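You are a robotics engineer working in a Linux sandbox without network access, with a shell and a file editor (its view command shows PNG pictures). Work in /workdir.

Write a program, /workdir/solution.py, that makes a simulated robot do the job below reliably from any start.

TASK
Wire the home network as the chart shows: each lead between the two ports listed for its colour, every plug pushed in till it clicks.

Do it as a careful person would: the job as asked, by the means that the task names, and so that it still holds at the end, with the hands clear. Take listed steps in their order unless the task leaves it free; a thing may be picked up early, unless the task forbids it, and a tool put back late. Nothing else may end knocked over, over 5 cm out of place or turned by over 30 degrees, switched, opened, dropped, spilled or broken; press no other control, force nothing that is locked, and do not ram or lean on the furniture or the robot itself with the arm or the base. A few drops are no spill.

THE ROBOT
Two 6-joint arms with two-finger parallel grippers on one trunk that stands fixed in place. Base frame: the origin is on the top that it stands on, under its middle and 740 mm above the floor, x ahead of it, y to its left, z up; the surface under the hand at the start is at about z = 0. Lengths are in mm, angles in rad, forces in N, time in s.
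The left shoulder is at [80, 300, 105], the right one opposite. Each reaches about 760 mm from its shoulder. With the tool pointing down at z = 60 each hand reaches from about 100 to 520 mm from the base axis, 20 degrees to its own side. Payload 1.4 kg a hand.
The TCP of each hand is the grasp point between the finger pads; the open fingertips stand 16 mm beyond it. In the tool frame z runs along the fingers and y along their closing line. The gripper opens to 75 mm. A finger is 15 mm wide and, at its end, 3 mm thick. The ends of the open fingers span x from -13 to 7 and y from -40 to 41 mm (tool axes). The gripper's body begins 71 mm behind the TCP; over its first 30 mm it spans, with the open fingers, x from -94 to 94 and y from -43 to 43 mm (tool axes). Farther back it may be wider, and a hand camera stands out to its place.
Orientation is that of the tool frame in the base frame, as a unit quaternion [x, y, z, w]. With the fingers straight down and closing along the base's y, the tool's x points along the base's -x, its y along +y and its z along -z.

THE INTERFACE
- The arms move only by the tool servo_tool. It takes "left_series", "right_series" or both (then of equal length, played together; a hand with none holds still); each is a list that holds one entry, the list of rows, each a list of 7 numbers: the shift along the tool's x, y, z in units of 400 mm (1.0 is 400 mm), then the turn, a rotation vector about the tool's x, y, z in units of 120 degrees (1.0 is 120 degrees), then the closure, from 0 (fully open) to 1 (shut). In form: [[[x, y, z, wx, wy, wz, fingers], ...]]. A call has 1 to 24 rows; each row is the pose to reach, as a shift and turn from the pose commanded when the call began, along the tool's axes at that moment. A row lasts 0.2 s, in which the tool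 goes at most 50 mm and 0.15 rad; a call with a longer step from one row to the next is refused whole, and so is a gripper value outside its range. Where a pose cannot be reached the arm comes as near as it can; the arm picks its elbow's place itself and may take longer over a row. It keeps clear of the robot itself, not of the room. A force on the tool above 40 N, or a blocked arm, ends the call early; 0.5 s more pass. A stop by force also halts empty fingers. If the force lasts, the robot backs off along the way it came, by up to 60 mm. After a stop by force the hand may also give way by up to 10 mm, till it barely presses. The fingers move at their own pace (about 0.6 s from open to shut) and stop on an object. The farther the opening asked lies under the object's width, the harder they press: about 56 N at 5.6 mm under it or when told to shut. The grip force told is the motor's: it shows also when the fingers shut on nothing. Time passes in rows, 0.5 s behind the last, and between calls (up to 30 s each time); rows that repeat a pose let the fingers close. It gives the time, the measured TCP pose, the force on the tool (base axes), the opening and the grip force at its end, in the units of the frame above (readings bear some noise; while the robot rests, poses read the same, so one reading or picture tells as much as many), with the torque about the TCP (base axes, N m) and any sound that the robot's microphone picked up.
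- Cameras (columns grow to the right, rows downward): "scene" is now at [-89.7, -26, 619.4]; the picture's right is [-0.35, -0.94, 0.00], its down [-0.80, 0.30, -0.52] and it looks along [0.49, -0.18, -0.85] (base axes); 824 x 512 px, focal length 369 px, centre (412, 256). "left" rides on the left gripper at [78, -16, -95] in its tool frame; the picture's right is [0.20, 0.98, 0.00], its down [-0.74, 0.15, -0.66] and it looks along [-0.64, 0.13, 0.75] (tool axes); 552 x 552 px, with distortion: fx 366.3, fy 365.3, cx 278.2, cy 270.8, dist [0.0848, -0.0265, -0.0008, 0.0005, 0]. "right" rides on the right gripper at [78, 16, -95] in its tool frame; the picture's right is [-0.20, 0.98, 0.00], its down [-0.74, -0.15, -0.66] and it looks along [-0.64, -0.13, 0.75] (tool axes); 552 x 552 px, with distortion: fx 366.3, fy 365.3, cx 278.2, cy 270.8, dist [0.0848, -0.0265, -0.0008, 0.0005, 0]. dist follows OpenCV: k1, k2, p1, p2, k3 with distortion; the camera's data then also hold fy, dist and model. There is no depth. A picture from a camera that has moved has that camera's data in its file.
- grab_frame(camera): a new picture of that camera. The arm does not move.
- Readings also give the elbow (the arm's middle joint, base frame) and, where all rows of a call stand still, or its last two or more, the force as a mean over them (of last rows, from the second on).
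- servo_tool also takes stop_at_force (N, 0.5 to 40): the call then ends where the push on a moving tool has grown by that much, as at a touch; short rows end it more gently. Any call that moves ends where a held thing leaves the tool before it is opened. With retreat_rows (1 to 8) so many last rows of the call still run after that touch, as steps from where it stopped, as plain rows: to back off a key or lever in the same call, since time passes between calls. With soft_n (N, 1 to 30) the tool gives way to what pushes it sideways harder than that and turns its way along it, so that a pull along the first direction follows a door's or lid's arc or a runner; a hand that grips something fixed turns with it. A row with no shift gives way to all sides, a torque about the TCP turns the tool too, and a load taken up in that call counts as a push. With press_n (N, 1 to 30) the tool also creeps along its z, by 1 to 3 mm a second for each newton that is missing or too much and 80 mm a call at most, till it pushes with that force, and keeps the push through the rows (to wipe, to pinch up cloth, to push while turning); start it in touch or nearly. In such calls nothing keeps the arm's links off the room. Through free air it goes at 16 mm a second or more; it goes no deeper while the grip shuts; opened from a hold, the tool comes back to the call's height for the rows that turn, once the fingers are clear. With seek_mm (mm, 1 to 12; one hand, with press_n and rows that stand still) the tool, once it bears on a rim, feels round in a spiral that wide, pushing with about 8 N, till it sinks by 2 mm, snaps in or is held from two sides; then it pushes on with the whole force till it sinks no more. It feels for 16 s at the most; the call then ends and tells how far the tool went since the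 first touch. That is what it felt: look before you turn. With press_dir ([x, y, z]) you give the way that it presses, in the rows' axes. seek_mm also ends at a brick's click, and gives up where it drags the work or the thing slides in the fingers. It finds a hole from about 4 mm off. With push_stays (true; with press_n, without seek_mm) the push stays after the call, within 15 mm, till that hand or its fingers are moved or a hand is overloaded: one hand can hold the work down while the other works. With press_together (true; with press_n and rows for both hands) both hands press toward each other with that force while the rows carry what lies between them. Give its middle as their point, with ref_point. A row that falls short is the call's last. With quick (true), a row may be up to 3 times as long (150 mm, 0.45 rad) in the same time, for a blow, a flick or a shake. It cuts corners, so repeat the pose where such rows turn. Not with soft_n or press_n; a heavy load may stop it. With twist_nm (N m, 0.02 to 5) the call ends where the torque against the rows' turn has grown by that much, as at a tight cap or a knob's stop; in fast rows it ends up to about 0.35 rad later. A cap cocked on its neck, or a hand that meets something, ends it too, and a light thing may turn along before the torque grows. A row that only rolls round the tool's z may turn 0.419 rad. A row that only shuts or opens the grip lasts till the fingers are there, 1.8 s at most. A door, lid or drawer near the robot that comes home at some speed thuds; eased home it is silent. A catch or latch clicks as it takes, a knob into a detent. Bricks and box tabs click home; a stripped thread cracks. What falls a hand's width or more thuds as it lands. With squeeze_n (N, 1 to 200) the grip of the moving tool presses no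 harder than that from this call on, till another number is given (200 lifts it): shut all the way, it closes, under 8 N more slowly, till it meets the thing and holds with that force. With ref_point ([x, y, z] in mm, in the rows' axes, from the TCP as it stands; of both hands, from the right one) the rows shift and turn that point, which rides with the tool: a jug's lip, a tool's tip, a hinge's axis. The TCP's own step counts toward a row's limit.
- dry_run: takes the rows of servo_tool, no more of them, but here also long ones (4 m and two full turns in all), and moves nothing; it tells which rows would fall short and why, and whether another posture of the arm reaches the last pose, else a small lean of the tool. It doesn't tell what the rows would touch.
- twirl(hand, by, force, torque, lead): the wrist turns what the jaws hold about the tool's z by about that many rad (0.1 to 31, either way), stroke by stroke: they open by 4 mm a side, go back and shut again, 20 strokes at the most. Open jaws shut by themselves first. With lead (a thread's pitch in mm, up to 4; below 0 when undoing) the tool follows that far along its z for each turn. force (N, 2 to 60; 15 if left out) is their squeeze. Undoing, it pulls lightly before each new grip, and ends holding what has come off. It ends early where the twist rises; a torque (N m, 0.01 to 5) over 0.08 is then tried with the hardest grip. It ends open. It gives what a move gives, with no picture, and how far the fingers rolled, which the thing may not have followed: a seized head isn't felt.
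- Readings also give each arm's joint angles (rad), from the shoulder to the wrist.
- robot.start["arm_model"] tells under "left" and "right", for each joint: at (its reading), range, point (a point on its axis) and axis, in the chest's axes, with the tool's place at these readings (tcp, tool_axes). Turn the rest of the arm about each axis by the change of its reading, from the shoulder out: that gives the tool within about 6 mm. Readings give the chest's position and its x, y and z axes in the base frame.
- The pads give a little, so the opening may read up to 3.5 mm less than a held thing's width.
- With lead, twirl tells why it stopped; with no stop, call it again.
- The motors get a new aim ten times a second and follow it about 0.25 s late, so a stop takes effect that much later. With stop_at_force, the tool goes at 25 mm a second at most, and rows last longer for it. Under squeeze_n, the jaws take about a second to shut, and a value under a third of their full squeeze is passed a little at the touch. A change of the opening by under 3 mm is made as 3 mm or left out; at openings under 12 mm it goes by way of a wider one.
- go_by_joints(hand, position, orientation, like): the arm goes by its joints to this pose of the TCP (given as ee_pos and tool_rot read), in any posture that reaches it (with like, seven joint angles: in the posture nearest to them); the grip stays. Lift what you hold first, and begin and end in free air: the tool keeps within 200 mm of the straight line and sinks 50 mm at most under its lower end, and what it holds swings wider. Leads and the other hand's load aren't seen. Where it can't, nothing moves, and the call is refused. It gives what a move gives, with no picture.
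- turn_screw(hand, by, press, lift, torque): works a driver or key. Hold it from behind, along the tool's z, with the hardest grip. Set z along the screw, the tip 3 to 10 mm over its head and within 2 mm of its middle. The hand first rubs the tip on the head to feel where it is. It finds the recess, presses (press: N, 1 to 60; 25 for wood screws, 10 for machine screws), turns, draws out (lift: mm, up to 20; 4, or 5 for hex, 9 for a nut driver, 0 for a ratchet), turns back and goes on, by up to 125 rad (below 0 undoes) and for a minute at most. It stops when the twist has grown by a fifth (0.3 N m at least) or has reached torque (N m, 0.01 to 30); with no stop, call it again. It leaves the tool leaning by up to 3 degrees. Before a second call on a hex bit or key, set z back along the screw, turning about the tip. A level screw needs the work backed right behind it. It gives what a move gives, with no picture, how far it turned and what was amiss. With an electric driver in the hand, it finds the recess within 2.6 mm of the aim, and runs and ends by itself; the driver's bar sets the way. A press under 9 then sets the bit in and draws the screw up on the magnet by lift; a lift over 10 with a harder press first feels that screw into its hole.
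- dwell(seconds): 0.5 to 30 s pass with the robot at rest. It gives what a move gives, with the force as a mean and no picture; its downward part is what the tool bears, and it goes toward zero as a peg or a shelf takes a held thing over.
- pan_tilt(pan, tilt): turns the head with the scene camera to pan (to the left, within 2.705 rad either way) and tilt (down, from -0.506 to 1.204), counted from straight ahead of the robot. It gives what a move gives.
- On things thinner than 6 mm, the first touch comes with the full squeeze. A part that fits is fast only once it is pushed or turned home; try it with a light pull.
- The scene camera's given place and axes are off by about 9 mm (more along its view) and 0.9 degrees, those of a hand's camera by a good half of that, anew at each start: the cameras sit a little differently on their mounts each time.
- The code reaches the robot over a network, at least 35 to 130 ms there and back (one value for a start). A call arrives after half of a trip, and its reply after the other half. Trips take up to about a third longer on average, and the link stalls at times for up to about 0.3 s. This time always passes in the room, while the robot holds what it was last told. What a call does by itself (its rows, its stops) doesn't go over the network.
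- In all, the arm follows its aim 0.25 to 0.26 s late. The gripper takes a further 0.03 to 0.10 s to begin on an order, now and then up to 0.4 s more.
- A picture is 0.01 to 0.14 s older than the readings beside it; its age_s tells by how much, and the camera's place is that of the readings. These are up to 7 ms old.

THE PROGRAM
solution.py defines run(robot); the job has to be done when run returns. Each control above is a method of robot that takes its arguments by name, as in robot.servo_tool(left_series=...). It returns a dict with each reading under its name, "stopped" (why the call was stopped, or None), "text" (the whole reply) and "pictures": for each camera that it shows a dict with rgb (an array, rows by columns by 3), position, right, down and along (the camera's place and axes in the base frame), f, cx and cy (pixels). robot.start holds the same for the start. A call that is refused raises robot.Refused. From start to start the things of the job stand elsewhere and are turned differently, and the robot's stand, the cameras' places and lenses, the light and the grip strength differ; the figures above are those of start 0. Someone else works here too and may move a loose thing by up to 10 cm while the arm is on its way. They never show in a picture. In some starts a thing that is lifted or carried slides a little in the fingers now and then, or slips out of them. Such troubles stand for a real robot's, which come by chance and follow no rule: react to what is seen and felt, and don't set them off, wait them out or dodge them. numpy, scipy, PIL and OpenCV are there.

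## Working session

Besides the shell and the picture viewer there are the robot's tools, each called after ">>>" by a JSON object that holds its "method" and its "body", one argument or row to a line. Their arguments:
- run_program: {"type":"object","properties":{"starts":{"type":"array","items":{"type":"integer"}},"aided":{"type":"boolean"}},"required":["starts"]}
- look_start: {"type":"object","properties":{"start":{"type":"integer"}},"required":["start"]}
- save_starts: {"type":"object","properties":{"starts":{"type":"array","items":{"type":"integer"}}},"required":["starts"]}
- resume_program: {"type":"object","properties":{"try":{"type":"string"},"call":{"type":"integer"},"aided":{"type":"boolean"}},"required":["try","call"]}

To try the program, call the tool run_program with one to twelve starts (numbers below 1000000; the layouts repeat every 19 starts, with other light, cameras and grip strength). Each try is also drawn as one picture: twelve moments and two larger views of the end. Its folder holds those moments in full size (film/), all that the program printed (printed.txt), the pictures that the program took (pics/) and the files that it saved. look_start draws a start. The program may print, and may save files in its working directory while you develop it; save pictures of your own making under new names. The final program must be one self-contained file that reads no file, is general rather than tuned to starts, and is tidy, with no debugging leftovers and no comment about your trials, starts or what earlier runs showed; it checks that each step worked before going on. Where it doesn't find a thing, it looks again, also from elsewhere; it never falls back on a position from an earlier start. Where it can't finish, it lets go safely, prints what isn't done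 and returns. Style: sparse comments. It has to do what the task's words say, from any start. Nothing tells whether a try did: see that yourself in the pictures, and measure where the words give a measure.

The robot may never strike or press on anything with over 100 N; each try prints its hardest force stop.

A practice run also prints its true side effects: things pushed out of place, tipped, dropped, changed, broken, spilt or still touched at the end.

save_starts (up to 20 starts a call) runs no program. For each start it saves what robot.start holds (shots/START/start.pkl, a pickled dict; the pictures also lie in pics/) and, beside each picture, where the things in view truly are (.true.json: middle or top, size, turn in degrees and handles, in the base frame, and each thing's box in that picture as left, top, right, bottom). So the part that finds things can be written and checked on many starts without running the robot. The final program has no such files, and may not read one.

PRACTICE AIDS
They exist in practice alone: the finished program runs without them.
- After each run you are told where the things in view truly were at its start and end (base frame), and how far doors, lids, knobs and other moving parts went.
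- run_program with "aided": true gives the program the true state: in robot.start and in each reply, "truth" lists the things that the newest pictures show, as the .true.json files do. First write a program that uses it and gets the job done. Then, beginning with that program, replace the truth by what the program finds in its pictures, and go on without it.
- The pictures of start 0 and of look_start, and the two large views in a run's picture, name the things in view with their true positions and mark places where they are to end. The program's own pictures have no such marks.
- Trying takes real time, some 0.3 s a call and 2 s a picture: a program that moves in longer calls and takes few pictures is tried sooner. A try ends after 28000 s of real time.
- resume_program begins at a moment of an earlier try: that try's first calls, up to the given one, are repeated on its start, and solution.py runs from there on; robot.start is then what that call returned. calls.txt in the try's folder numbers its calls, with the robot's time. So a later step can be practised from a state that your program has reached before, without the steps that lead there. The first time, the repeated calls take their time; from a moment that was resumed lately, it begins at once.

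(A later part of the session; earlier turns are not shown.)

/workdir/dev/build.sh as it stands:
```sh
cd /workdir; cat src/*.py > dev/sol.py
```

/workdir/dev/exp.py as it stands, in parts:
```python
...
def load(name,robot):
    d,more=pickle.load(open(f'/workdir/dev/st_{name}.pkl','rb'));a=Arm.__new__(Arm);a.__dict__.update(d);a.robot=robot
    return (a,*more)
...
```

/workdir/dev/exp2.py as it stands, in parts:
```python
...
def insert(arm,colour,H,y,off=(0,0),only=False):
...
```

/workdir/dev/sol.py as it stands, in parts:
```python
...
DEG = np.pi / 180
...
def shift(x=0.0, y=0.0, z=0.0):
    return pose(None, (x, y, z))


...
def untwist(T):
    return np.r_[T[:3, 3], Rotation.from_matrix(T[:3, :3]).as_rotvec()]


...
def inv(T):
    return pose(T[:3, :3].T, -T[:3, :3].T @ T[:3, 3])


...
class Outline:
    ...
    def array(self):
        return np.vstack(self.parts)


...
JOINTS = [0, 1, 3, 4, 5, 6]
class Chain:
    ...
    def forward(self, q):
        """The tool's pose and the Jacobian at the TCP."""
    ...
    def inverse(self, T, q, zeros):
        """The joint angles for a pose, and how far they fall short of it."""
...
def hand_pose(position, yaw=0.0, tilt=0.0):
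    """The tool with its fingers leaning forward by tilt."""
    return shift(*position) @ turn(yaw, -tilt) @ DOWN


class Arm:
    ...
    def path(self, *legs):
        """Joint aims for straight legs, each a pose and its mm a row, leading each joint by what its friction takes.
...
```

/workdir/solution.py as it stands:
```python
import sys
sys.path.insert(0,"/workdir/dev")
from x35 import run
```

View /workdir/v/m.png

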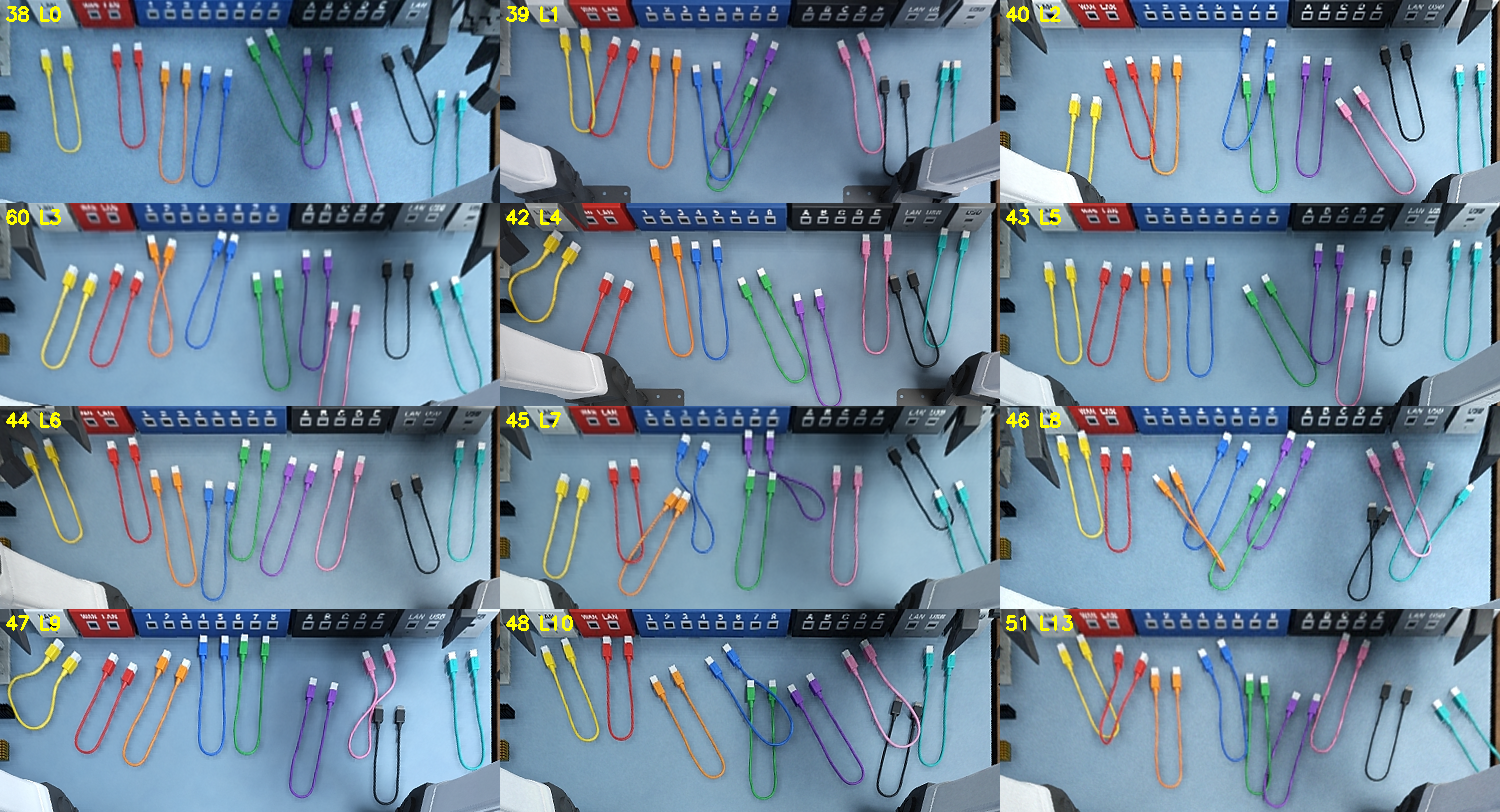

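```bash
cd /workdir/dev; cat x35.py; cat sh.py; cat ed.py; cat hov.py; cat hv.py; grep -h SHORT ../runs/034*/trace.txt | cut -c1-260 | shuf -n 6 --random-source=har.py
```

```text
import har
from har import *
def act(job):
    h=job.hands[1];r=job.robot
    def survey(tag):
        res=[]
        for x,y,yaw in [(-80,-400,0),(-60,-100,30),(-160,-200,-40),(-40,-300,10),(-150,-50,70)]:
            h.move(hand_pose((x,y,70),yaw*DEG,TILT),settle=True)
            d=h.chain.forward(h.aim+SAG)[0]@inv(h.chain.forward(h.q)[0]);p=h.chain.forward(h.q)[0][:3,3]
            res.append(np.r_[carry(d,p)-p,untwist(d)[3:]*1000])
        print(tag);print(np.round(res,1))
    def sync():
        T=h.chain.forward(h.aim)[0];t=r.last['clock'];q=h.q.copy()
        like=np.zeros(7);like[JOINTS]=h.aim
        rep=r.go_by_joints(hand='right',position=T[:3,3].tolist(),orientation=Rotation.from_matrix(T[:3,:3]).as_quat().tolist(),like=like.tolist())
        h.note(rep);print('sync',rep['clock']-t,rep['stopped'],np.round((h.q-q)*1000),np.round((h.aim-h.q)/LAG,1),[k for k in rep if k[:4] not in('left','righ')])
    survey('initial');sync();survey('synced')
    h.move(hand_pose((-150,-300,90),0,TILT))
    sh=h.base[:3,:3]@h.chain.points[0]+h.base[:3,3]
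    try: h.move(hand_pose((sh[0]+170,sh[1],40),0,TILT))
    except Mishap as e: print(e)
    print(r.last['text'][-420:-130])
    h.move(hand_pose((-100,-300,90),0,TILT))
    survey('after short');sync();survey('synced')
def run(robot): har.main(robot,act)
from view import *
from sol import *
import view,re
np.set_printoptions(precision=2,suppress=True,linewidth=200)
out=[]
for d in sorted(glob.glob('/workdir/runs/03[3-9]_*')):
    run=d.split('/')[-1]
    if not os.path.exists(d+'/log.pkl'): continue
    L=log(run);st=L[0][2]
    ch={s:Chain(st['arm_model'][s],np.array(st['chest position'])) for s in('left','right')}
    for k,e in enumerate(L):
        if e[0]=='servo_tool' and 'text' in e[2]:
            s=list(e[1])[0].split('_')[0];n=len(e[1][s+'_series'][0]);q=np.array(e[2][s+'_joint angles'])[JOINTS]
            m=re.search(r"reach, approached.*",e[2]['text'])
            out.append((run,k,s,q,n,m.group(0) if m else ''))
    view._c.clear()
pickle.dump((out,ch),open('/workdir/tmp/sh.pkl','wb'))
def sub(path,old,new,count=1):
    path='/workdir/'+path
    s=open(path).read()
    assert s.count(old)>=1,(path,old)
    assert count!=1 or s.count(old)==1,(path,old,s.count(old))
    open(path,'w').write(s.replace(old,new))
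def between(path,a,b,new):
    path='/workdir/'+path
    s=open(path).read()
    i=s.index(a);j=s.index(b,i+1) if b else len(s)
    open(path,'w').write(s[:i]+new+s[j:])
# refit hover pictures: python3 hov.py RUN[:k]...
from view import *
from sol import *
import sol,re
from har import short
def hovers(run):
    L=log(run)
    for l in open(glob.glob(f'/workdir/runs/{run}*')[0]+'/trace.txt'):
        w=l.split()
        if w[2]=='pick' and w[3] in('L','R'):
            n=[float(x) for x in re.search(r'<(.*?)>',l).group(1).replace('|','').split()]
            note=next((e for e in L[int(w[0]):int(w[0])+8] if e[0]=='note' and e[1]!='scene' and e[1]>int(w[0])),None)
            if note is None: continue
            k=note[1];v=View(pic(run,k));v.T=note[2]['T'];hide_fingers(v,note[2]['mount'],note[2]['width']);balance(v)
            yield k,w[4],shift(*n[:3])@turn(*np.array(n[3:])*DEG),v
def draw(v,c,P,good=None,half=70,size=280):
    im=np.clip(v.rgb[:,:,::-1],0,255).astype(np.uint8);ctr=v.project(middle_of(P)[None])[0];x,y=np.clip(np.round(ctr-half).astype(int),0,552-2*half)
    im=cv2.resize(im[y:y+2*half,x:x+2*half],(size,size),interpolation=cv2.INTER_CUBIC);s=size/2/half
    T=inv(v.T)@P
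    for u in v.pixels(carry(T,plug_outline(shape_of(c),T)[:,:3])): cv2.circle(im,tuple(np.round((u-(x,y)+.5)*s).astype(int)),1,(0,255,0),-1)
    return im
if __name__=='__main__':
  ims=[];lab=[]
  for a in sys.argv[1:]:
    run,*ks=a.split(':')
    for k,c,P,v in hovers(run):
        if ks and str(k) not in ks: continue
        A,_,g=fit_plug(v,c,P,P,LYING,(6,)+FINE,18);B,h=fit_lying(v,c,P)
        if ks or not np.allclose(A,B) or g.mean()<0.55:
            print(run,k,c,short(A),short(g),short(B),short(h));ims.append(draw(v,c,B));lab.append(f'{run[9:]}:{k}')
  if ims: tile(ims[:24],6,labels=lab)
# python3 hv.py cols size RUN:k ... : the hover picture that follows pick line k, with the present fit
from hov import *
cols,size=int(sys.argv[1]),int(sys.argv[2]);ims=[];lab=[]
for a in sys.argv[3:]:
    run,*ks=a.split(':');run=run if '_' in run else os.environ.get('R','034')+'_start'+run;H=list(hovers(run))
    for k0 in ks:
        k,c,P,v=next(h for h in H if h[0]>int(k0));B,h=fit_lying(v,c,P)
        print(run,k,c,short(P),short(B),short(h));ims.append(draw(v,c,B,half=int(os.environ.get('H',110)),size=size));lab.append(f'{run[9:]}:{k}')
    import view;view._c.clear()
tile(ims,cols,labels=lab)
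1970  619     play -> True SHORT proached as far as the arm can: row 1 (row 1: the arm would meet the other arm; short by 18.0 mm and 0.052 rad) right_ee_pos: [307.7, -336.9, 145.3] right_tool_rot: [-0.008, 0.995, 0.01, 0.094] right_
3057  984     play -> True SHORT ached as far as the arm can: row 1 (row 1: the arm would meet the robot's body; short by 12.0 mm and 0.017 rad) right joints allow a turn about the tool's z of: [0.175, 0.0] chest position: [-0.1, 0.1
11222 7901     play -> True SHORT ached as far as the arm can: row 1 (row 1: the arm would meet the robot's body; short by 14.0 mm and 0.035 rad) right joints allow a turn about the tool's z of: [1.047, -3.142] chest position: [-0.1, 
6697 2537    play -> True SHORT r as the arm can: row 1 (row 1: the arm can't take that pose from this posture; short by 0.0 mm and 0.052 rad) right joints allow a turn about the tool's z of: [1.571, -2.618] chest position: [-0.1, 0
1056  488      play -> True SHORT ached as far as the arm can: row 4 (row 4: the arm would meet the robot's body; short by 22.0 mm and 0.052 rad) right joints allow a turn about the tool's z of: [0.0, -3.142] chest position: [-0.1, 0.
1972  621     play -> True SHORT proached as far as the arm can: row 1 (row 1: the arm would meet the other arm; short by 17.0 mm and 0.052 rad) right joints allow a turn about the tool's z of: [2.443, 0.0] chest position: [-0.1, 0.2
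```

```bash
cd /workdir/dev; cat > x36.py <<'E'
import sys,pickle,time
sys.path.insert(0,'/workdir/dev')
from sol import *
def run(robot):
    rng=np.random.default_rng(0);out=[];st=robot.start
    for side in('right','left'):
        ch=Chain(st['arm_model'][side],np.array(st['chest position']));q0=np.array(st[side+'_joint angles'])[JOINTS];T0=ch.forward(q0)[0];s=1 if side=='left' else -1
        n=0
        while n<(1500 if s<0 else 500):
            P=hand_pose((rng.uniform(60,340),s*rng.uniform(-60,480),rng.choice([15,15,15,45,80,110])),rng.uniform(-130,130)*DEG,rng.choice([8,14,30,30])*DEG)
            q,short=ch.inverse(P,ch.at,np.zeros(6))
            if short>0.5 or np.minimum(q-ch.limits[:,0],ch.limits[:,1]-q).min()<0.03: continue
            n+=1
            up=shift(0,0,140-P[2,3])@P
            rows=[[*map(float,untwist(inv(T0)@T)/([400]*3+[120*DEG]*3)),0.0] for T in (P,)]
            try: r=robot.dry_run(**{side+'_series':[rows]})
            except robot.Refused as e: r={'text':'REFUSED '+str(e)}
            if n<8: print(np.round(P[:3,3]),r)
            out.append((side,P,q,r['text']))
        pickle.dump((out,st['arm_model'],st['chest position']),open('dry.pkl','wb'))
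E
cd ..; printf 'import sys\nsys.path.insert(0,"/workdir/dev")\nfrom x36 import run\n' > solution.py; sh dev/build.sh
```

```text
(no output)
```

>>> {"method": "run_program", "body": {
  "starts": [0]
}}

```text
start 0: the program ran to its end; ended at 164 s after 2000 calls; force stops 0; side effects: none; picture: runs/036_start0/film.png
truly, at the start (base frame, mm): red patch lead middle [334.0, 148.0, 3.0]; red plug middle [429.0, 173.0, 6.0], turned -87.0 degrees; red plug middle [431.0, 133.0, 6.0], turned -87.0 degrees; yellow patch lead middle [327.0, 272.0, 3.0]; yellow plug middle [419.0, 305.0, 6.0], turned -83.0 degrees; yellow plug middle [424.0, 265.0, 6.0], turned -83.0 degrees; green patch lead middle [349.0, -147.0, 3.0]; green plug middle [441.0, -82.0, 6.0], turned -65.0 degrees; green plug middle [458.0, -118.0, 6.0], turned -65.0 degrees; orange patch lead middle [284.0, 70.0, 3.0]; orange plug middle [396.0, 84.0, 6.0], turned -93.0 degrees; orange plug middle [394.0, 44.0, 6.0], turned -93.0 degrees; blue patch lead middle [275.0, 3.0, 3.0]; blue plug middle [388.0, 8.0, 6.0], turned -98.0 degrees; blue plug middle [383.0, -32.0, 6.0], turned -98.0 degrees; pink patch lead middle [210.0, -282.0, 3.0]
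truly, at the end (base frame, mm): red patch lead middle [334.0, 148.0, 3.0]; red plug middle [429.0, 173.0, 6.0], turned -87.0 degrees; red plug middle [431.0, 133.0, 6.0], turned -87.0 degrees; yellow patch lead middle [327.0, 272.0, 3.0]; yellow plug middle [419.0, 305.0, 6.0], turned -83.0 degrees; yellow plug middle [424.0, 265.0, 6.0], turned -83.0 degrees; green patch lead middle [349.0, -147.0, 3.0]; green plug middle [441.0, -82.0, 6.0], turned -65.0 degrees; green plug middle [458.0, -118.0, 6.0], turned -65.0 degrees; orange patch lead middle [284.0, 70.0, 3.0]; orange plug middle [396.0, 84.0, 6.0], turned -93.0 degrees; orange plug middle [394.0, 44.0, 6.0], turned -93.0 degrees; blue patch lead middle [275.0, 3.0, 3.0]; blue plug middle [388.0, 8.0, 6.0], turned -98.0 degrees; blue plug middle [383.0, -32.0, 6.0], turned -98.0 degrees; pink patch lead middle [210.0, -282.0, 3.0]
ch': '', 'pictures': {}}
[ 212. -445.   15.] {'stopped': None, 'text': 'every row is in reach', 'every row is in reach': '', 'pictures': {}}
[ 302. -232.   15.] {'stopped': None, 'text': 'every row is in reach', 'every row is in reach': '', 'pictures': {}}
[68. -7. 15.] {'stopped': None, 'text': "right hand would fall short: row 1 (row 1: the arm would meet the robot's body; short by 43.0 mm and 0.087 rad; no clear posture reaches the last pose from here)", 'right hand would fall short': "row 1 (row 1: the arm would meet the robot's body; short by 43.0 mm and 0.087 rad; no clear posture reaches the last pose from here)", 'pictures': {}}
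[ 232. -147.   15.] {'stopped': None, 'text': 'every row is in reach', 'every row is in reach': '', 'pictures': {}}
[ 252. -291.  110.] {'stopped': None, 'text': 'every row is in reach', 'every row is in reach': '', 'pictures': {}}
[ 196. -420.   15.] {'stopped': None, 'text': "right hand would fall short: row 1 (row 1: the arm would meet the robot's body; short by 57.0 mm and 0.192 rad; no clear posture reaches the last pose from here; it does with the tool turned by [-0.367, 0.279, -0.262] rad about the base axes)", 'right hand would fall short': "row 1 (row 1: the arm would meet the robot's body; short by 57.0 mm and 0.192 rad; no clear posture reaches the last pose from here; it does with the tool turned by [-0.367, 0.279, -0.262] rad about the base axes)", 'pictures': {}}
[252. 195.  15.] {'stopped': None, 'text': 'every row is in reach', 'every row is in reach': '', 'pictures': {}}
[229. -35.  80.] {'stopped': None, 'text': 'every row is in reach', 'every row is in reach': '', 'pictures': {}}
[261. -26.  45.] {'stopped': None, 'text': 'every row is in reach', 'every row is in reach': '', 'pictures': {}}
[222. 360.  15.] {'stopped': None, 'text': 'every row is in reach', 'every row is in reach': '', 'pictures': {}}
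[108. 325.  45.] {'stopped': None, 'text': "left hand would fall short: row 1 (row 1: the arm would meet the robot's body; short by 67.0 mm and 0.122 rad; no clear posture reaches the last pose from here)", 'left hand would fall short': "row 1 (row 1: the arm would meet the robot's body; short by 67.0 mm and 0.122 rad; no clear posture reaches the last pose from here)", 'pictures': {}}
[297. 425.  45.] {'stopped': None, 'text': 'every row is in reach', 'every row is in reach': '', 'pictures': {}}
[264. 158.  15.] {'stopped': None, 'text': 'every row is in reach', 'every row is in reach': '', 'pictures': {}}
```

```bash
cd /workdir/dev; cat > an36.py <<'E'
import pickle,re,collections
from sol import *
np.set_printoptions(precision=1,suppress=True,linewidth=200)
out,model,chest=pickle.load(open('/workdir/runs/036_start0/dry.pkl','rb'))
print(collections.Counter(re.sub(r'[-\d.]+','',t.split('(')[-1].split(';')[0]) for *_,t in out))
ch={s:Chain(model[s],np.array(chest)) for s in model}
print(ch['right'].points,ch['right'].limits)
P=np.array([o[1] for o in out]);Q=np.array([o[2] for o in out]);S=np.array([1 if o[0]=='left' else -1 for o in out]);bad=np.array(['body' in o[3] for o in out]);other=np.array(['short' in o[3] for o in out])&~bad
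sh=np.array([ch[o[0]].points[0] for o in out])
print(bad.sum(),other.sum())
import matplotlib
E
python3 an36.py
```

```text
Counter({'every row is in reach': 1554, "row : the arm would meet the robot's body": 446})
[[  60.  -300.    64.2]
 [  80.  -299.8  105.1]
 [ 195.8 -298.7  342.4]
 [ 447.4 -296.3  360.6]
 [ 485.  -296.   285.6]
 [ 444.6 -295.9  251.3]] [[-2.6  3. ]
 [-1.5  2.1]
 [ 0.   3.1]
 [-1.5  1.5]
 [ 0.   3.1]
 [-2.1  2.1]]
446 0Traceback (most recent call last):
  File "/workdir/dev/an36.py", line 11, in <module>
    import matplotlib
ModuleNotFoundError: No module named 'matplotlib'
```

```bash
cd /workdir/dev; cat > an36.py <<'E'
import pickle,re,collections
from sol import *
from scipy.optimize import minimize
np.set_printoptions(precision=1,suppress=True,linewidth=200)
out,model,chest=pickle.load(open('/workdir/runs/036_start0/dry.pkl','rb'))
ch={s:Chain(model[s],np.array(chest)) for s in model}
P=np.array([o[1] for o in out]);Q=np.array([o[2] for o in out]);S=np.array([1 if o[0]=='left' else -1 for o in out]);bad=np.array(['body' in o[3] for o in out])
sh=np.array([ch[o[0]].points[0] for o in out])
def pts(p): return np.einsum('nij,nj->ni',P[:,:3,:3],np.array(p)*np.c_[S*0+1,S,S*0+1])+P[:,:3,3]
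old=np.any([np.linalg.norm(pts(p)-sh-(0,0,25),axis=1)<r for p,r in zip([(0,0,0),(78,-16,-95),(0,0,-150),(0,0,-250)],(175,106,130,130))],0)
print('old: missed',(bad&~old).sum(),'false',(old&~bad).sum())
H=[(0,0,0),(0,0,-50),(78,-16,-95),(60,0,-85),(-70,0,-85),(0,0,-100),(0,0,-150),(0,0,-200)]
D={}
for p in H:
    X=pts(p)
    D['sh',p]=np.hypot(*(X-sh)[:,:2].T);D['s3',p]=np.linalg.norm(X-sh-(0,0,25),axis=1)
    for px in (0,20,40): D['ped%d'%px,p]=np.hypot(X[:,0]-px,X[:,1])
left=bad.copy()
for it in range(10):
    best=max(((left&(d<np.sort(d[~bad])[3])).sum(),k,np.sort(d[~bad])[[0,3,10]]) for k,d in D.items());print(best);left&=~(D[best[1]]<best[2][1])
    if best[0]==0: break
print(left.sum())
for i in np.nonzero(left)[0][:40]: print(S[i],P[i,:3,3]-sh[i]*(1,1,0),np.round(Q[i],2).tolist(),re.search('short by(.*?);',out[i][3]+';').group(1))
E
python3 an36.py
```

```text
old: missed 44 false 201
(np.int64(273), ('s3', (0, 0, -50)), array([117.6, 122. , 127. ]))
(np.int64(72), ('s3', (78, -16, -95)), array([78.4, 83.8, 90.5]))
(np.int64(16), ('ped20', (0, 0, -50)), array([31. , 61.4, 70.1]))
(np.int64(9), ('sh', (-70, 0, -85)), array([125.1, 133.4, 139.2]))
(np.int64(9), ('s3', (0, 0, -200)), array([127.9, 143.4, 150.7]))
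(np.int64(9), ('ped0', (78, -16, -95)), array([33.9, 49.2, 59.1]))
(np.int64(6), ('ped0', (-70, 0, -85)), array([ 79.8,  90. , 103.6]))
(np.int64(2), ('sh', (0, 0, -200)), array([59.5, 77.9, 87.5]))
(np.int64(1), ('sh', (0, 0, 0)), array([109.8, 115.1, 125.5]))
(np.int64(1), ('s3', (60, 0, -85)), array([79.2, 86.9, 97.9]))
48
-1 [  51.2 -160.    15. ] [-1.53, -0.4, 2.59, 0.88, 1.05, -1.43]  9.0 mm and 0.017 rad
-1 [123.1 -57.7  45. ] [-0.11, -0.67, 2.59, 1.08, 2.08, 1.29]  4.0 mm and 0.017 rad
-1 [ 21.1 354.9  15. ] [1.51, 0.41, 1.75, 1.07, 1.8, 1.97]  12.0 mm and 0.017 rad
-1 [ 82.4 133.2  15. ] [1.31, -0.44, 2.61, 0.93, 2.09, 1.48]  4.0 mm and 0.0 rad
-1 [ 41.8 312.8  15. ] [1.41, -0.02, 2.34, 0.31, 1.46, -0.2]  8.0 mm and 0.035 rad
-1 [ 21.9 153.   15. ] [1.3, -0.41, 2.58, 1.02, 1.71, 1.85]  59.0 mm and 0.087 rad
-1 [  72.6 -109.8   15. ] [-0.97, -0.56, 2.65, 0.9, 1.38, -0.88]  90.0 mm and 0.07 rad
-1 [  20.6 -165.6   45. ] [-1.66, -0.64, 2.6, 0.85, 1.16, -0.85]  154.0 mm and 0.384 rad
-1 [ 106.2 -173.    80. ] [-1.03, -0.61, 2.47, 0.76, 1.56, -0.02]  12.0 mm and 0.052 rad
-1 [ 44.  146.4  15. ] [1.26, -0.43, 2.58, 0.92, 1.8, 1.27]  19.0 mm and 0.017 rad
-1 [   6.1 -175.1   15. ] [-1.52, -0.32, 2.51, 0.89, 1.33, -1.34]  18.0 mm and 0.017 rad
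-1 [ 55.8 134.   15. ] [1.49, -0.5, 2.64, 0.96, 2.09, 1.49]  21.0 mm and 0.035 rad
-1 [  22.  -154.6   45. ] [-1.36, -0.39, 2.44, 0.97, 1.5, -0.51]  110.0 mm and 0.262 rad
-1 [  22.5 -135.1   45. ] [-1.39, -0.54, 2.51, 1.12, 1.33, -1.36]  36.0 mm and 0.035 rad
-1 [ 139.9 -111.7   15. ] [-0.83, -0.6, 2.71, 0.61, 1.25, -0.61]  56.0 mm and 0.122 rad
-1 [  53.  -138.5   15. ] [-1.19, -0.45, 2.59, 0.94, 1.33, -1.32]  15.0 mm and 0.017 rad
-1 [ 31.7 184.6  15. ] [1.39, -0.22, 2.44, 1.02, 1.79, 2.01]  4.0 mm and 0.0 rad
-1 [ 67.4 108.4  15. ] [1.03, -0.57, 2.65, 0.96, 1.35, -1.13]  28.0 mm and 0.192 rad
-1 [ 48.9 162.6  15. ] [1.55, -0.33, 2.55, 0.94, 2.09, 1.6]  22.0 mm and 0.035 rad
-1 [ 23.  192.3  15. ] [1.45, -0.28, 2.5, 0.68, 1.56, -0.03]  104.0 mm and 0.419 rad
-1 [   5.  -138.7   80. ] [-1.84, -0.7, 2.47, 1.18, 1.08, -1.16]  154.0 mm and 0.349 rad
-1 [ 49.3 199.3  15. ] [1.22, -0.49, 2.67, 0.5, 1.32, -0.46]  73.0 mm and 0.367 rad
-1 [  23.8 -130.1   15. ] [-1.26, -0.49, 2.62, 0.94, 1.45, -1.04]  127.0 mm and 0.105 rad
-1 [ 96.4 112.1  15. ] [1.13, -0.66, 2.72, 0.82, 2.03, 1.02]  15.0 mm and 0.035 rad
-1 [143.7 -25.2  15. ] [-0.46, -0.65, 2.71, 0.85, 1.1, -1.1]  5.0 mm and 0.017 rad
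-1 [102.7 139.5  45. ] [0.94, -0.31, 2.39, 0.92, 1.57, -0.01]  6.0 mm and 0.017 rad
-1 [  76.6 -141.6   45. ] [-1.3, -0.68, 2.61, 0.87, 1.17, -0.84]  98.0 mm and 0.209 rad
-1 [109.8 115.3  15. ] [1.04, -0.65, 2.72, 0.74, 1.98, 0.86]  14.0 mm and 0.035 rad
-1 [ 31.3 151.7  15. ] [1.24, -0.38, 2.56, 0.91, 1.7, 1.19]  24.0 mm and 0.017 rad
-1 [ 45.5 128.4  15. ] [1.09, -0.47, 2.61, 0.96, 1.7, 1.2]  20.0 mm and 0.017 rad
-1 [ 25.1 149.7  45. ] [1.71, -0.47, 2.5, 1.11, 2.09, 1.58]  21.0 mm and 0.035 rad
-1 [ 25.5 167.   15. ] [1.3, -0.34, 2.53, 0.97, 1.71, 1.74]  42.0 mm and 0.052 rad
-1 [ 113.3 -156.1   80. ] [-0.95, -0.66, 2.48, 0.79, 1.55, -0.04]  26.0 mm and 0.105 rad
-1 [ 30.5 357.1  15. ] [1.49, 0.35, 1.85, 0.71, 1.5, -0.3]  9.0 mm and 0.035 rad
-1 [  14.6 -146.3   45. ] [-1.78, -0.57, 2.55, 1.07, 1.05, -1.4]  156.0 mm and 0.279 rad
-1 [  35.9 -132.6   15. ] [-1.17, -0.47, 2.61, 0.96, 1.44, -1.24]  27.0 mm and 0.017 rad
-1 [ 26.1 255.1  15. ] [1.63, -0.09, 2.37, 0.65, 2.06, 1.15]  14.0 mm and 0.017 rad
-1 [ 135.8 -133.8   15. ] [-0.95, -0.5, 2.66, 0.6, 1.2, -0.74]  13.0 mm and 0.017 rad
-1 [ 18.3 255.2  15. ] [1.65, -0.15, 2.43, 0.55, 2.0, 0.93]  23.0 mm and 0.052 rad
1 [  4.5 150.6  45. ] [-1.52, -0.48, 2.48, 1.07, 1.34, -1.29]  37.0 mm and 0.035 rad
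```

```bash
cd /workdir/dev; cat > an36b.py <<'E'
exec(open('an36.py').read().split('old=')[0])
amount=np.array([float(re.search(r'short by ([\d.]+)',o[3]).group(1)) if b else 0 for o,b in zip(out,bad)])
def gaps(v):
    g=[]
    H=v[:16].reshape(4,4)
    for x,y,z,r in H:
        X=pts((x,y,z));d=X-sh*(1,1,0)-(v[16],0,0)
        g.append(np.sqrt(d[:,0]**2+d[:,1]**2+np.maximum(d[:,2]-v[17],0)**2)-r)
        g.append(np.hypot(X[:,0]-v[18],X[:,1])-r+v[19])
    return np.array(g)
def loss(v):
    g=gaps(v).min(0);return np.logaddexp(0,np.where(bad,g,-g)/3).sum()
best=None
for seed in range(6):
    rng=np.random.default_rng(seed)
    v=np.array([0,0,-20,110, 78,-16,-95,90, -70,0,-85,100, 0,0,-150,110, 0,100,20,40.])+rng.normal(0,10,20)*(seed>0)
    r=minimize(loss,v,method='BFGS');g=gaps(r.x).min(0)
    print(round(r.fun),r.x,'missed',(bad&(g>0)).sum(),'false',(~bad&(g<0)).sum(),[(m,(bad&(g>m)).sum(),(~bad&(g<m)).sum()) for m in(8,15,22)])
    if best is None or r.fun<best.fun: best=r
g=gaps(best.x).min(0)
for i in np.nonzero(bad&(g>8))[0]: print(S[i],P[i,:3,3]-sh[i]*(1,1,0),np.round(Q[i],2).tolist(),amount[i],g[i])
E
python3 an36b.py | sed 's/np.int64//g'
```

```text
145 [ -24.6   -0.6  -51.7  167.3   96.2  -22.2 -108.1  101.   -73.8   -1.2  -83.3  109.1   50.3   -3.5 -129.2  112.9  -32.7   73.3  -12.5   65.3] missed 27 false 25 [(8, (9), (74)), (15, (3), (123)), (22, (0), (194))]
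140 [ -20.5    1.7  -40.7  163.2  100.   -21.4 -103.4   99.2  -70.3    5.5 -102.5  176.9   -4.9   -7.5  -74.7  152.4  -30.9   67.4  -21.3   60.5] missed 26 false 24 [(8, (9), (77)), (15, (5), (130)), (22, (1), (196))]
140 [ -20.2    1.4  -42.1  163.1   98.6  -21.4 -106.   100.4  -59.9    3.   -95.3  173.9   -6.3   -7.3  -76.5  153.   -31.3   69.1  -19.5   62.2] missed 26 false 23 [(8, (9), (79)), (15, (5), (128)), (22, (1), (195))]
135 [  29.   -62.6  -37.4   96.7   96.8  -23.1 -101.5  101.4  -25.6    3.2  -38.4  166.1   61.4    2.9 -142.3  109.3  -32.8   66.7   -8.3   67.4] missed 27 false 24 [(8, (8), (77)), (15, (3), (134)), (22, (0), (198))]
149 [ -22.4   -0.7  -55.   166.1   94.5  -20.9 -108.8  102.   -85.1   15.5  -82.3  157.2   -6.4   11.4 -151.6   95.4  -32.3   74.1  -14.3   63.4] missed 28 false 29 [(8, (10), (73)), (15, (2), (122)), (22, (0), (194))]
151 [ -24.5   -0.5  -55.8  166.8   94.6  -21.  -109.5  101.4  -62.9   21.1  -81.4   92.5   -5.8   16.7 -142.5   95.4  -32.1   75.2  -14.6   62.7] missed 28 false 28 [(8, (10), (75)), (15, (3), (121)), (22, (0), (197))]
-1 [ 21.1 354.9  15. ] [1.51, 0.41, 1.75, 1.07, 1.8, 1.97] 12.0 12.944191901205059
-1 [ 82.4 133.2  15. ] [1.31, -0.44, 2.61, 0.93, 2.09, 1.48] 4.0 8.893166585210082
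-1 [ 41.8 312.8  15. ] [1.41, -0.02, 2.34, 0.31, 1.46, -0.2] 8.0 15.429148481286745
-1 [ 106.2 -173.    80. ] [-1.03, -0.61, 2.47, 0.76, 1.56, -0.02] 12.0 10.146165073943237
-1 [   6.1 -175.1   15. ] [-1.52, -0.32, 2.51, 0.89, 1.33, -1.34] 18.0 11.05763575418483
-1 [ 48.9 162.6  15. ] [1.55, -0.33, 2.55, 0.94, 2.09, 1.6] 22.0 14.263502818885712
-1 [ 30.5 357.1  15. ] [1.49, 0.35, 1.85, 0.71, 1.5, -0.3] 9.0 17.239102075409853
1 [ 63.8 152.8  15. ] [-1.44, -0.25, 2.5, 1.04, 1.07, -1.87] 18.0 18.330606750059786
```

```bash
cd /workdir/dev; cat ins.py su.py; cat > an37.py <<'E'
import glob,re,numpy as np
rows=[]
for d in sorted(glob.glob('/workdir/runs/034_*')):
    L=open(d+'/trace.txt').read().split('\n');i=0
    for i,l in enumerate(L):
        if re.search(r'plug_in [LR] ',l):
            port=l.split('plug_in')[1][3:];ind=len(l)-len(l[10:].lstrip());seq=[];fail=False
            for m in L[i+1:]:
                if 'plug_in MISHAP' in m: fail=True;break
                if not m or len(m)-len(m[10:].lstrip())<=ind: break
                if 'offset' in m: seq.append(float(re.search(r'\[(\S+)',m).group(1)))
                if 'rock' in m: seq.append('s' if 'snap' in m else 'r')
                if 'push_home' in m: seq.append('H')
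            rows.append(('USB' in port,fail,seq))
ok=[s for u,f,s in rows if not u and not f and len(s)>2 and s[1] in('r','s')]
print(len(ok));a=np.array([(s[0],s[2],s[1]=='s') for s in ok])
for m in(0,1): print(m,(a[:,2]==m).sum(),np.percentile(a[a[:,2]==m,:2],[0,5,25,50,75,95,100],axis=0).T.round(1))
for u,f,s in rows:
    if u: print('USB',f,*s[:14])
E
python3 an37.py
```

```text
# python3 ins.py NNN: the insertions that were not plain
import sys,re,glob,collections
C=collections.Counter()
for d in sorted(glob.glob(f'/workdir/runs/{sys.argv[1]}_*')):
    L=open(d+'/trace.txt').read().split('\n');drift=False;n=0
    for i,l in enumerate(L):
        w=l.split()
        if 'SHORT' in l: drift=True
        if len(w)>2 and w[2]=='regain': drift=False
        if len(w)>4 and w[2]=='plug_in' and w[3] in 'LR':
            s=''
            for x in L[i+1:]:
                u=x.split()
                if len(u)<4 or u[2] in('locate','plug_end','overview','put_down','inspect','clear'): break
                if u[2]=='refit' and not s: s+='fit%s '%u[5]+re.search(r'<(.*?)\|',x).group(1)
                if u[2]=='offset': s+=' [%.1f %.1f %.1f]'%tuple(map(float,re.search(r'\[(.*?)\]',x).group(1).split()))
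                if u[2]=='rock': s+='*' if 'snap' in x else '.'
                if u[2]=='push_home' and u[3] in 'LR': s+=' push'
                if 'MISHAP' in x: s+=' !!'+x.split('MISHAP')[1][-12:];break
            plain=re.fullmatch(r'fit\S+ [^\[]*( \[[^\]]*\]){1,3}(\*|\. \[[^\]]*\]\.*( push\.*)?\*|\* \[[^\]]*\])',s)
            C['drift' if drift else 'ok','USB' if 'USB' in l else 'RJ',('push' if 'push' in s else 'plain') if plain else 'fail' if '!!' in s else 'odd']+=1
            if not plain and not drift and n<5: n+=1;print(d.split('start')[1],w[0],w[4][:2]+w[5][:3],s[:210])
print(sorted(C.items()))
# python3 su.py RUN [from] [count] [colour]: one line per pick; runs of clean insertions are folded
import sys,re,glob
run=sys.argv[1];a=int(sys.argv[2]) if len(sys.argv)>2 else 0;n=int(sys.argv[3]) if len(sys.argv)>3 else 40;only=sys.argv[4] if len(sys.argv)>4 else None
def P(s):
    v=[float(x) for x in s.replace('|','').split()];return '<%.0f %.0f %.0f|%.0f %.0f>'%tuple(v[:5])
out=[];cur=None;prev=False
for l in open(glob.glob(f'/workdir/runs/{run}*')[0]+'/trace.txt'):
    w=l.split()
    if len(w)<3 or not w[0].isdigit(): continue
    k=int(w[0]);m=re.findall(r'<(.*?)>',l)
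    if 'MISHAP' in l:
        if not prev and out: out[-1]+=' !!'+w[2]+':'+l.split('MISHAP')[1].strip().replace('the ','').replace('plug ','')[:16]
        prev=True;continue
    prev=False
    if w[2]=='pick' and w[3] in 'LR':
        h=re.search(r'\(([-\d.]+),([-\d.]+)\)',l).groups()
        out.append(f'{k} {w[4]} {w[3]} {P(m[0])}'+(' light' if float(h[0])<.3 else '')+(' h%.0f'%(float(h[1])*57.3) if float(h[1]) else '')+(' ANY' if 'ANY' in l else ''))
    elif not out: continue
    elif w[2]=='fingers':
        v=w[4].strip('()').split(',');out[-1]+=(' at%s'%v[0] if v[0]!='0' else '')+(' shallow' if v[1]!='0' else '')+(' room%.1f'%float(v[4]) if float(v[4])<4 else '')+(' COV' if 'COV' in l else '')
    elif 'LANDED' in l: out[-1]+=' L'
    elif w[2]=='shut': out[-1]+=' w'+w[-1]
    elif w[2]=='pick' and w[3]=='->' and w[4]!='0': out[-1]+=' '+['','SIDE','INV'][int(w[4])]
    elif w[2] in('lay','roll') and w[3] in 'LR': out[-1]+=f' {w[2]}{P(m[-1])}'
    elif w[2]=='plug_in' and w[3] in 'LR': out[-1]+=' > '+w[4][:2]+w[5][:3]
    elif w[2]=='rock': out[-1]+='*' if 'snap' in l else '.'
    elif w[2]=='push_home' and w[3] in 'LR': out[-1]+=' push'
    elif w[2]=='flank' and w[3]=='->': out[-1]+=' flank'+w[4]
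    elif w[2]=='mend' and 'MIS' not in l: out[-1]+=' MEND '+w[3][:2]+w[4][:3]
    elif w[2]=='play' and 'STOP' in l: out[-1]+=' STOP'
    elif w[2]=='play' and 'heard' in l: out[-1]+=' ('+l.split('heard')[1].strip()[:14]+')'
    elif w[2]=='shortfall' and w[7] not in('0.00','None') and float(w[7])>1.5: out[-1]+=f' short:{w[4][:2]}{w[5][:3]}={w[7]}'
res=[]
for o in out:
    if int(o.split()[0])<a or only and only not in o: continue
    g=re.fullmatch(r'(\d+) (\w+) [LR] <[^>]*>(?: h\S+| at\S+| COV| ANY)* w\S+ (?:> (\w+)\.*\*|(lay)<[^>]*>)',o)
    if g and not only:
        s=g[2][:3]+'>'+(g[3] or 'lay')
        if res and res[-1].startswith('ok'): res[-1]+=' '+s
        else: res.append('ok '+g[1]+' '+s)
    else: res.append(o)
print('\n'.join(res[:n]))
131
0 131 [[ 1.2  1.4  2.5  3.   3.7  4.7  6.3]
 [ 1.2  1.6  4.8  7.9  9.1 11.  12.8]]Traceback (most recent call last):
  File "/workdir/dev/an37.py", line 17, in <module>
    for m in(0,1): print(m,(a[:,2]==m).sum(),np.percentile(a[a[:,2]==m,:2],[0,5,25,50,75,95,100],axis=0).T.round(1))
                                             ~~~~~~~~~~~~~^^^^^^^^^^^^^^^^^^^^^^^^^^^^^^^^^^^^^^^^^^^^^^
    return _quantile_unchecked(
        a, q, axis, out, overwrite_input, method, keepdims, weights)
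    return _ureduce(a,
                    func=_quantile_ureduce_func,
    ...<5 lines>...
                    overwrite_input=overwrite_input,
                    method=method)
    r = func(a, **kwargs)
    result = _quantile(arr,
                       quantiles=q,
    ...<2 lines>...
                       out=out,
                       weights=wgt)
    slices_having_nans = np.isnan(arr[-1, ...])
                                  ~~~^^^^^^^^^
IndexError: index -1 is out of bounds for axis 0 with size 0
```

```bash
cd /workdir/dev; sed -i 's/^for m in(0,1).*$//' an37.py; python3 an37.py; python3 ins.py 034 | tail -32 | cut -c1-230
```

```text
131
USB False 2.52 r 6.44 s
USB False 3.61 r 3.28 3.64 r 6.77 r r r H s
USB False -3.11 r -0.38 -1.24 r 0.19 -0.71 r 0.48 0.28 r 1.26 0.89 r
USB True 1.29 r 1.46 1.14 r 1.49 1.83 r 1.84 1.25 r 1.07 1.8 r
USB False 2.14 r 2.25 3.42 r 5.94 r s
USB False 5.1 r 6.56 r r s
USB False 0.94 2.48 r 4.31 r r r H r s
USB False 0.63 r 2.65 r r r H r s
USB False 2.43 r 5.95 s
USB True 0.7 r -0.11 0.48 r -0.21 0.93 r 0.38 0.5 0.66 r -0.04 0.31
USB True -0.2 r -1.2 0.69 r 1.81 2.8 r 2.2 3.21 r 2.42 3.43 r
USB True -1.07 0.04 r 1.24 2.26 r 1.38 2.43 r 1.54 2.63 r 1.51 2.52
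USB True
USB False 1.48 r 2.84 3.73 r 3.08 4.21 r 3.43 4.47 r 5.01 r r
USB False 3.13 r 6.29 s
USB False 4.4 r 7.47 r r r H s
USB True 0.36 0.48 r 4.84 r r H H
USB False 1.47 r 0.92 3.22 r 6.21 r r s
USB True -3.78 r 0.35 -0.28 r 0.62 -0.31 r 0.81 -0.01 r 0.95 0.55 r
USB True -10.59 -0.57 -3.77 -3.93 -3.96 r -0.43 -3.75 -2.94 -2.73 r -0.47
USB False 2.12 r 4.62 r r r H s
USB False 1.21 r 4.99 s
USB False 0.96 r 5.45 s
USB False 2.54 r 6.01 r r r H s
USB True -8.21
USB True -5.18 -4.46 -4.49 -4.37 r -0.65 -1.21 -1.15 r -0.57 -0.98 r -0.5 -0.61
USB False 1.73 r 1.86 2.55 r 6.62 r s
USB False 3.24 r 3.3 3.65 r 6.62 r r s
USB False 2.63 r 3.47 2.91 r 3.56 3.05 r 3.7 4.07 r 7.38 s
USB False 1.09 2.61 r 3.7 3.79 r 3.43 3.84 r 3.43 3.84 r 3.32 3.95
USB False 2.94 r 5.98 s
USB False 3.05 r 3.03 4.2 r 5.66 r r r H s
42 3986 paD fit0.77 35.2 -0.3 2.9  [2.0 4.8 1.2]. [2.0 4.8 1.1] [4.3 0.2 -0.5]. [10.2 -0.4 -0.4]*
43 259 paC fit0.87 33.6 -0.2 2.8  [3.7 0.0 0.6]. [3.7 -0.1 0.4] [3.9 -0.1 0.4]. [8.3 -0.4 -0.9]..*
43 476 seUSB fit0.51 24.4 -1.2 0.7  [0.7 -0.8 -1.1]. [-0.1 -0.8 -0.4] [0.5 0.7 -0.5]. [-0.2 0.7 0.3] [0.9 0.6 1.3]. [0.4 0.7 2.2] [0.5 1.4 -1.1] [0.7 0.6 -0.3]. [-0.0 0.7 0.7] [0.3 -1.9 -0.4] [1.7 -2.0 3.1]. [0.9 -2.2 3.7] 
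43 857 seUSB fit0.60 34.4 0.0 3.4  [-0.2 -1.4 -0.4]. [-1.2 -1.6 0.1] [0.7 0.8 -0.1]. [1.8 0.2 0.5] [2.8 0.3 0.1]. [2.2 0.1 0.3] [3.2 0.3 0.2]. [2.4 0.1 0.7] [3.4 0.2 0.3]. [2.6 0.0 0.8] [3.5 0.2 0.3]. [2.6 0.0 0.8] [3.7 0.2
43 1147 seUSB fit0.68 30.4 0.1 1.7  [-1.1 -2.0 -0.5] [0.0 0.4 0.1]. [1.2 0.2 0.7] [2.3 0.4 0.1]. [1.4 0.2 0.7] [2.4 0.3 0.2]. [1.5 0.1 0.8] [2.6 0.3 0.2]. [1.5 0.1 0.8] [2.5 0.3 0.3]. [1.6 0.1 0.5] [2.6 0.2 0.3]. [1.5 0.0 0.
43 1354 seUSB fit0.26 30.0 -0.0 1.4  !! the fingers
44 1562 sw8 fit0.81 42.3 -0.1 4.9  [0.9 -0.9 -6.9] [1.1 -0.6 -4.4] [1.0 -1.2 -4.3] [0.8 2.0 -2.7] [3.4 0.1 -1.9]. [12.4 -2.1 -2.8]*
44 2347 moLAN fit0.71 38.5 0.5 2.5  [3.8 3.3 0.0]. [4.0 3.3 0.1] [5.5 1.3 -0.7]. [9.3 0.5 -0.9].*
44 2420 fiWAN fit0.77 37.2 0.6 2.0  [2.9 4.0 -1.4]. [3.2 4.0 -1.5] [5.8 0.7 -0.3]. [8.8 0.3 -0.2]..*
45 1116 seUSB fit1.00 33.8 0.2 -3.2  [1.5 -0.4 1.2]. [0.9 -0.3 1.0] [3.2 0.6 -0.3]. [6.2 0.2 1.4]..*
45 1330 sw5 fit0.69 34.9 -0.1 5.3  !! was stopped
45 2437 sw4 fit0.85 35.0 0.5 5.0  [1.6 -3.1 -0.7]. [1.7 -3.1 -0.7] [3.9 0.1 -0.6]. [9.2 0.2 -0.5]*
45 2604 fiLAN fit0.92 36.6 0.2 3.7  [1.4 -2.6 -1.6]. [1.5 -2.6 -1.4] [4.0 -0.1 -0.5]. [9.0 0.0 -0.4]*
45 2650 moLAN fit0.62 35.0 0.7 3.9  [2.1 -2.5 -0.6]. [3.5 -2.8 -1.1] [2.8 -2.5 0.2]. [3.3 -2.5 0.2] [2.4 -0.9 0.1]. [3.3 -1.1 -0.2] [5.4 0.5 -0.8]. [9.9 0.6 -0.9].*
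46 432 paE fit0.94 34.9 -1.1 1.6  [7.8 0.1 4.8]. [7.7 0.1 4.9]... push !!plug slipped
46 508 paE fit0.94 36.2 -1.3 2.2  [9.4 1.7 5.0]. [9.3 1.7 5.1]... push !!plug slipped
46 630 paE fit0.80 31.7 -1.1 2.7  [7.9 0.7 5.3]. [7.8 0.7 5.4]... push !!plug slipped
46 703 paE fit0.94 37.0 -1.2 2.0  [9.7 2.2 6.1]. [9.6 2.1 6.2]... push !!plug slipped
46 777 paE fit0.91 34.8 -1.0 2.5  [8.4 0.8 6.2]. [8.3 0.8 6.2]... push !!plug slipped
47 486 paE fit0.52 33.5 -1.4 -7.4  [1.4 8.7 -2.7] !!sed its port
47 2356 paA fit0.94 36.3 -0.1 0.8  [0.8 2.7 9.7] !!sed its port
47 2463 paA fit0.94 35.4 -0.3 -2.1  [2.1 1.7 9.4] !!sed its port
48 805 baUSB fit0.71 27.6 0.0 7.1  [-8.2 12.7 -6.4] !!sed its port
48 873 baUSB fit0.61 29.8 0.1 9.7  [-5.2 4.5 -3.3] [-4.5 3.7 -1.7] [-4.5 2.1 3.0] [-4.4 1.8 2.9]. [-0.7 0.8 3.0] [-1.2 0.6 2.8] [-1.1 0.6 2.8]. [-0.6 0.7 2.7] [-1.0 0.5 2.5]. [-0.5 0.7 2.5] [-0.6 0.4 2.7]. [-0.2 0.5 2.9] !!
48 1051 baUSB fit0.65 36.5 -0.4 2.3  [1.7 -4.9 -4.8]. [1.9 -4.9 -4.7] [2.5 -0.9 -0.2]. [6.6 0.1 -0.3].*
48 1110 seUSB fit0.74 37.1 -0.6 1.2  [3.2 -6.1 -4.7]. [3.3 -6.1 -4.7] [3.6 0.6 -2.0]. [6.6 -0.6 -1.8]..*
48 1157 seLAN fit0.90 31.8 -0.4 3.0  [2.7 -1.9 -4.6]. [2.9 -1.9 -4.6] [4.5 -1.0 -1.0]. [9.7 -0.7 -0.8]... push*
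51 3268 sw3 fit0.78 27.9 0.7 7.8  [1.5 -8.0 2.9]. [3.8 -7.2 1.8]... push !!plug slipped
60 518 seUSB fit0.69 29.9 -0.4 1.3  [3.0 0.6 0.6]. [3.0 0.6 0.6] [4.2 0.5 -0.9]. [5.7 -0.3 -0.7]... push*
60 2367 sw1 fit0.90 37.7 0.5 6.6  [2.0 -3.1 -0.2]. [2.1 -3.0 -0.2] [4.5 -0.0 -0.5]. [9.8 0.2 -0.4]*
60 2986 sw3 fit0.90 36.2 -0.1 4.1  [1.3 -0.6 4.3]. [1.4 -0.6 4.3] [4.2 -0.3 -0.0]. [10.9 -0.2 -0.2]*
[(('drift', 'RJ', 'fail'), 5), (('drift', 'RJ', 'odd'), 10), (('drift', 'RJ', 'plain'), 22), (('drift', 'RJ', 'push'), 1), (('drift', 'USB', 'fail'), 1), (('drift', 'USB', 'odd'), 2), (('drift', 'USB', 'push'), 2), (('ok', 'RJ', '
```

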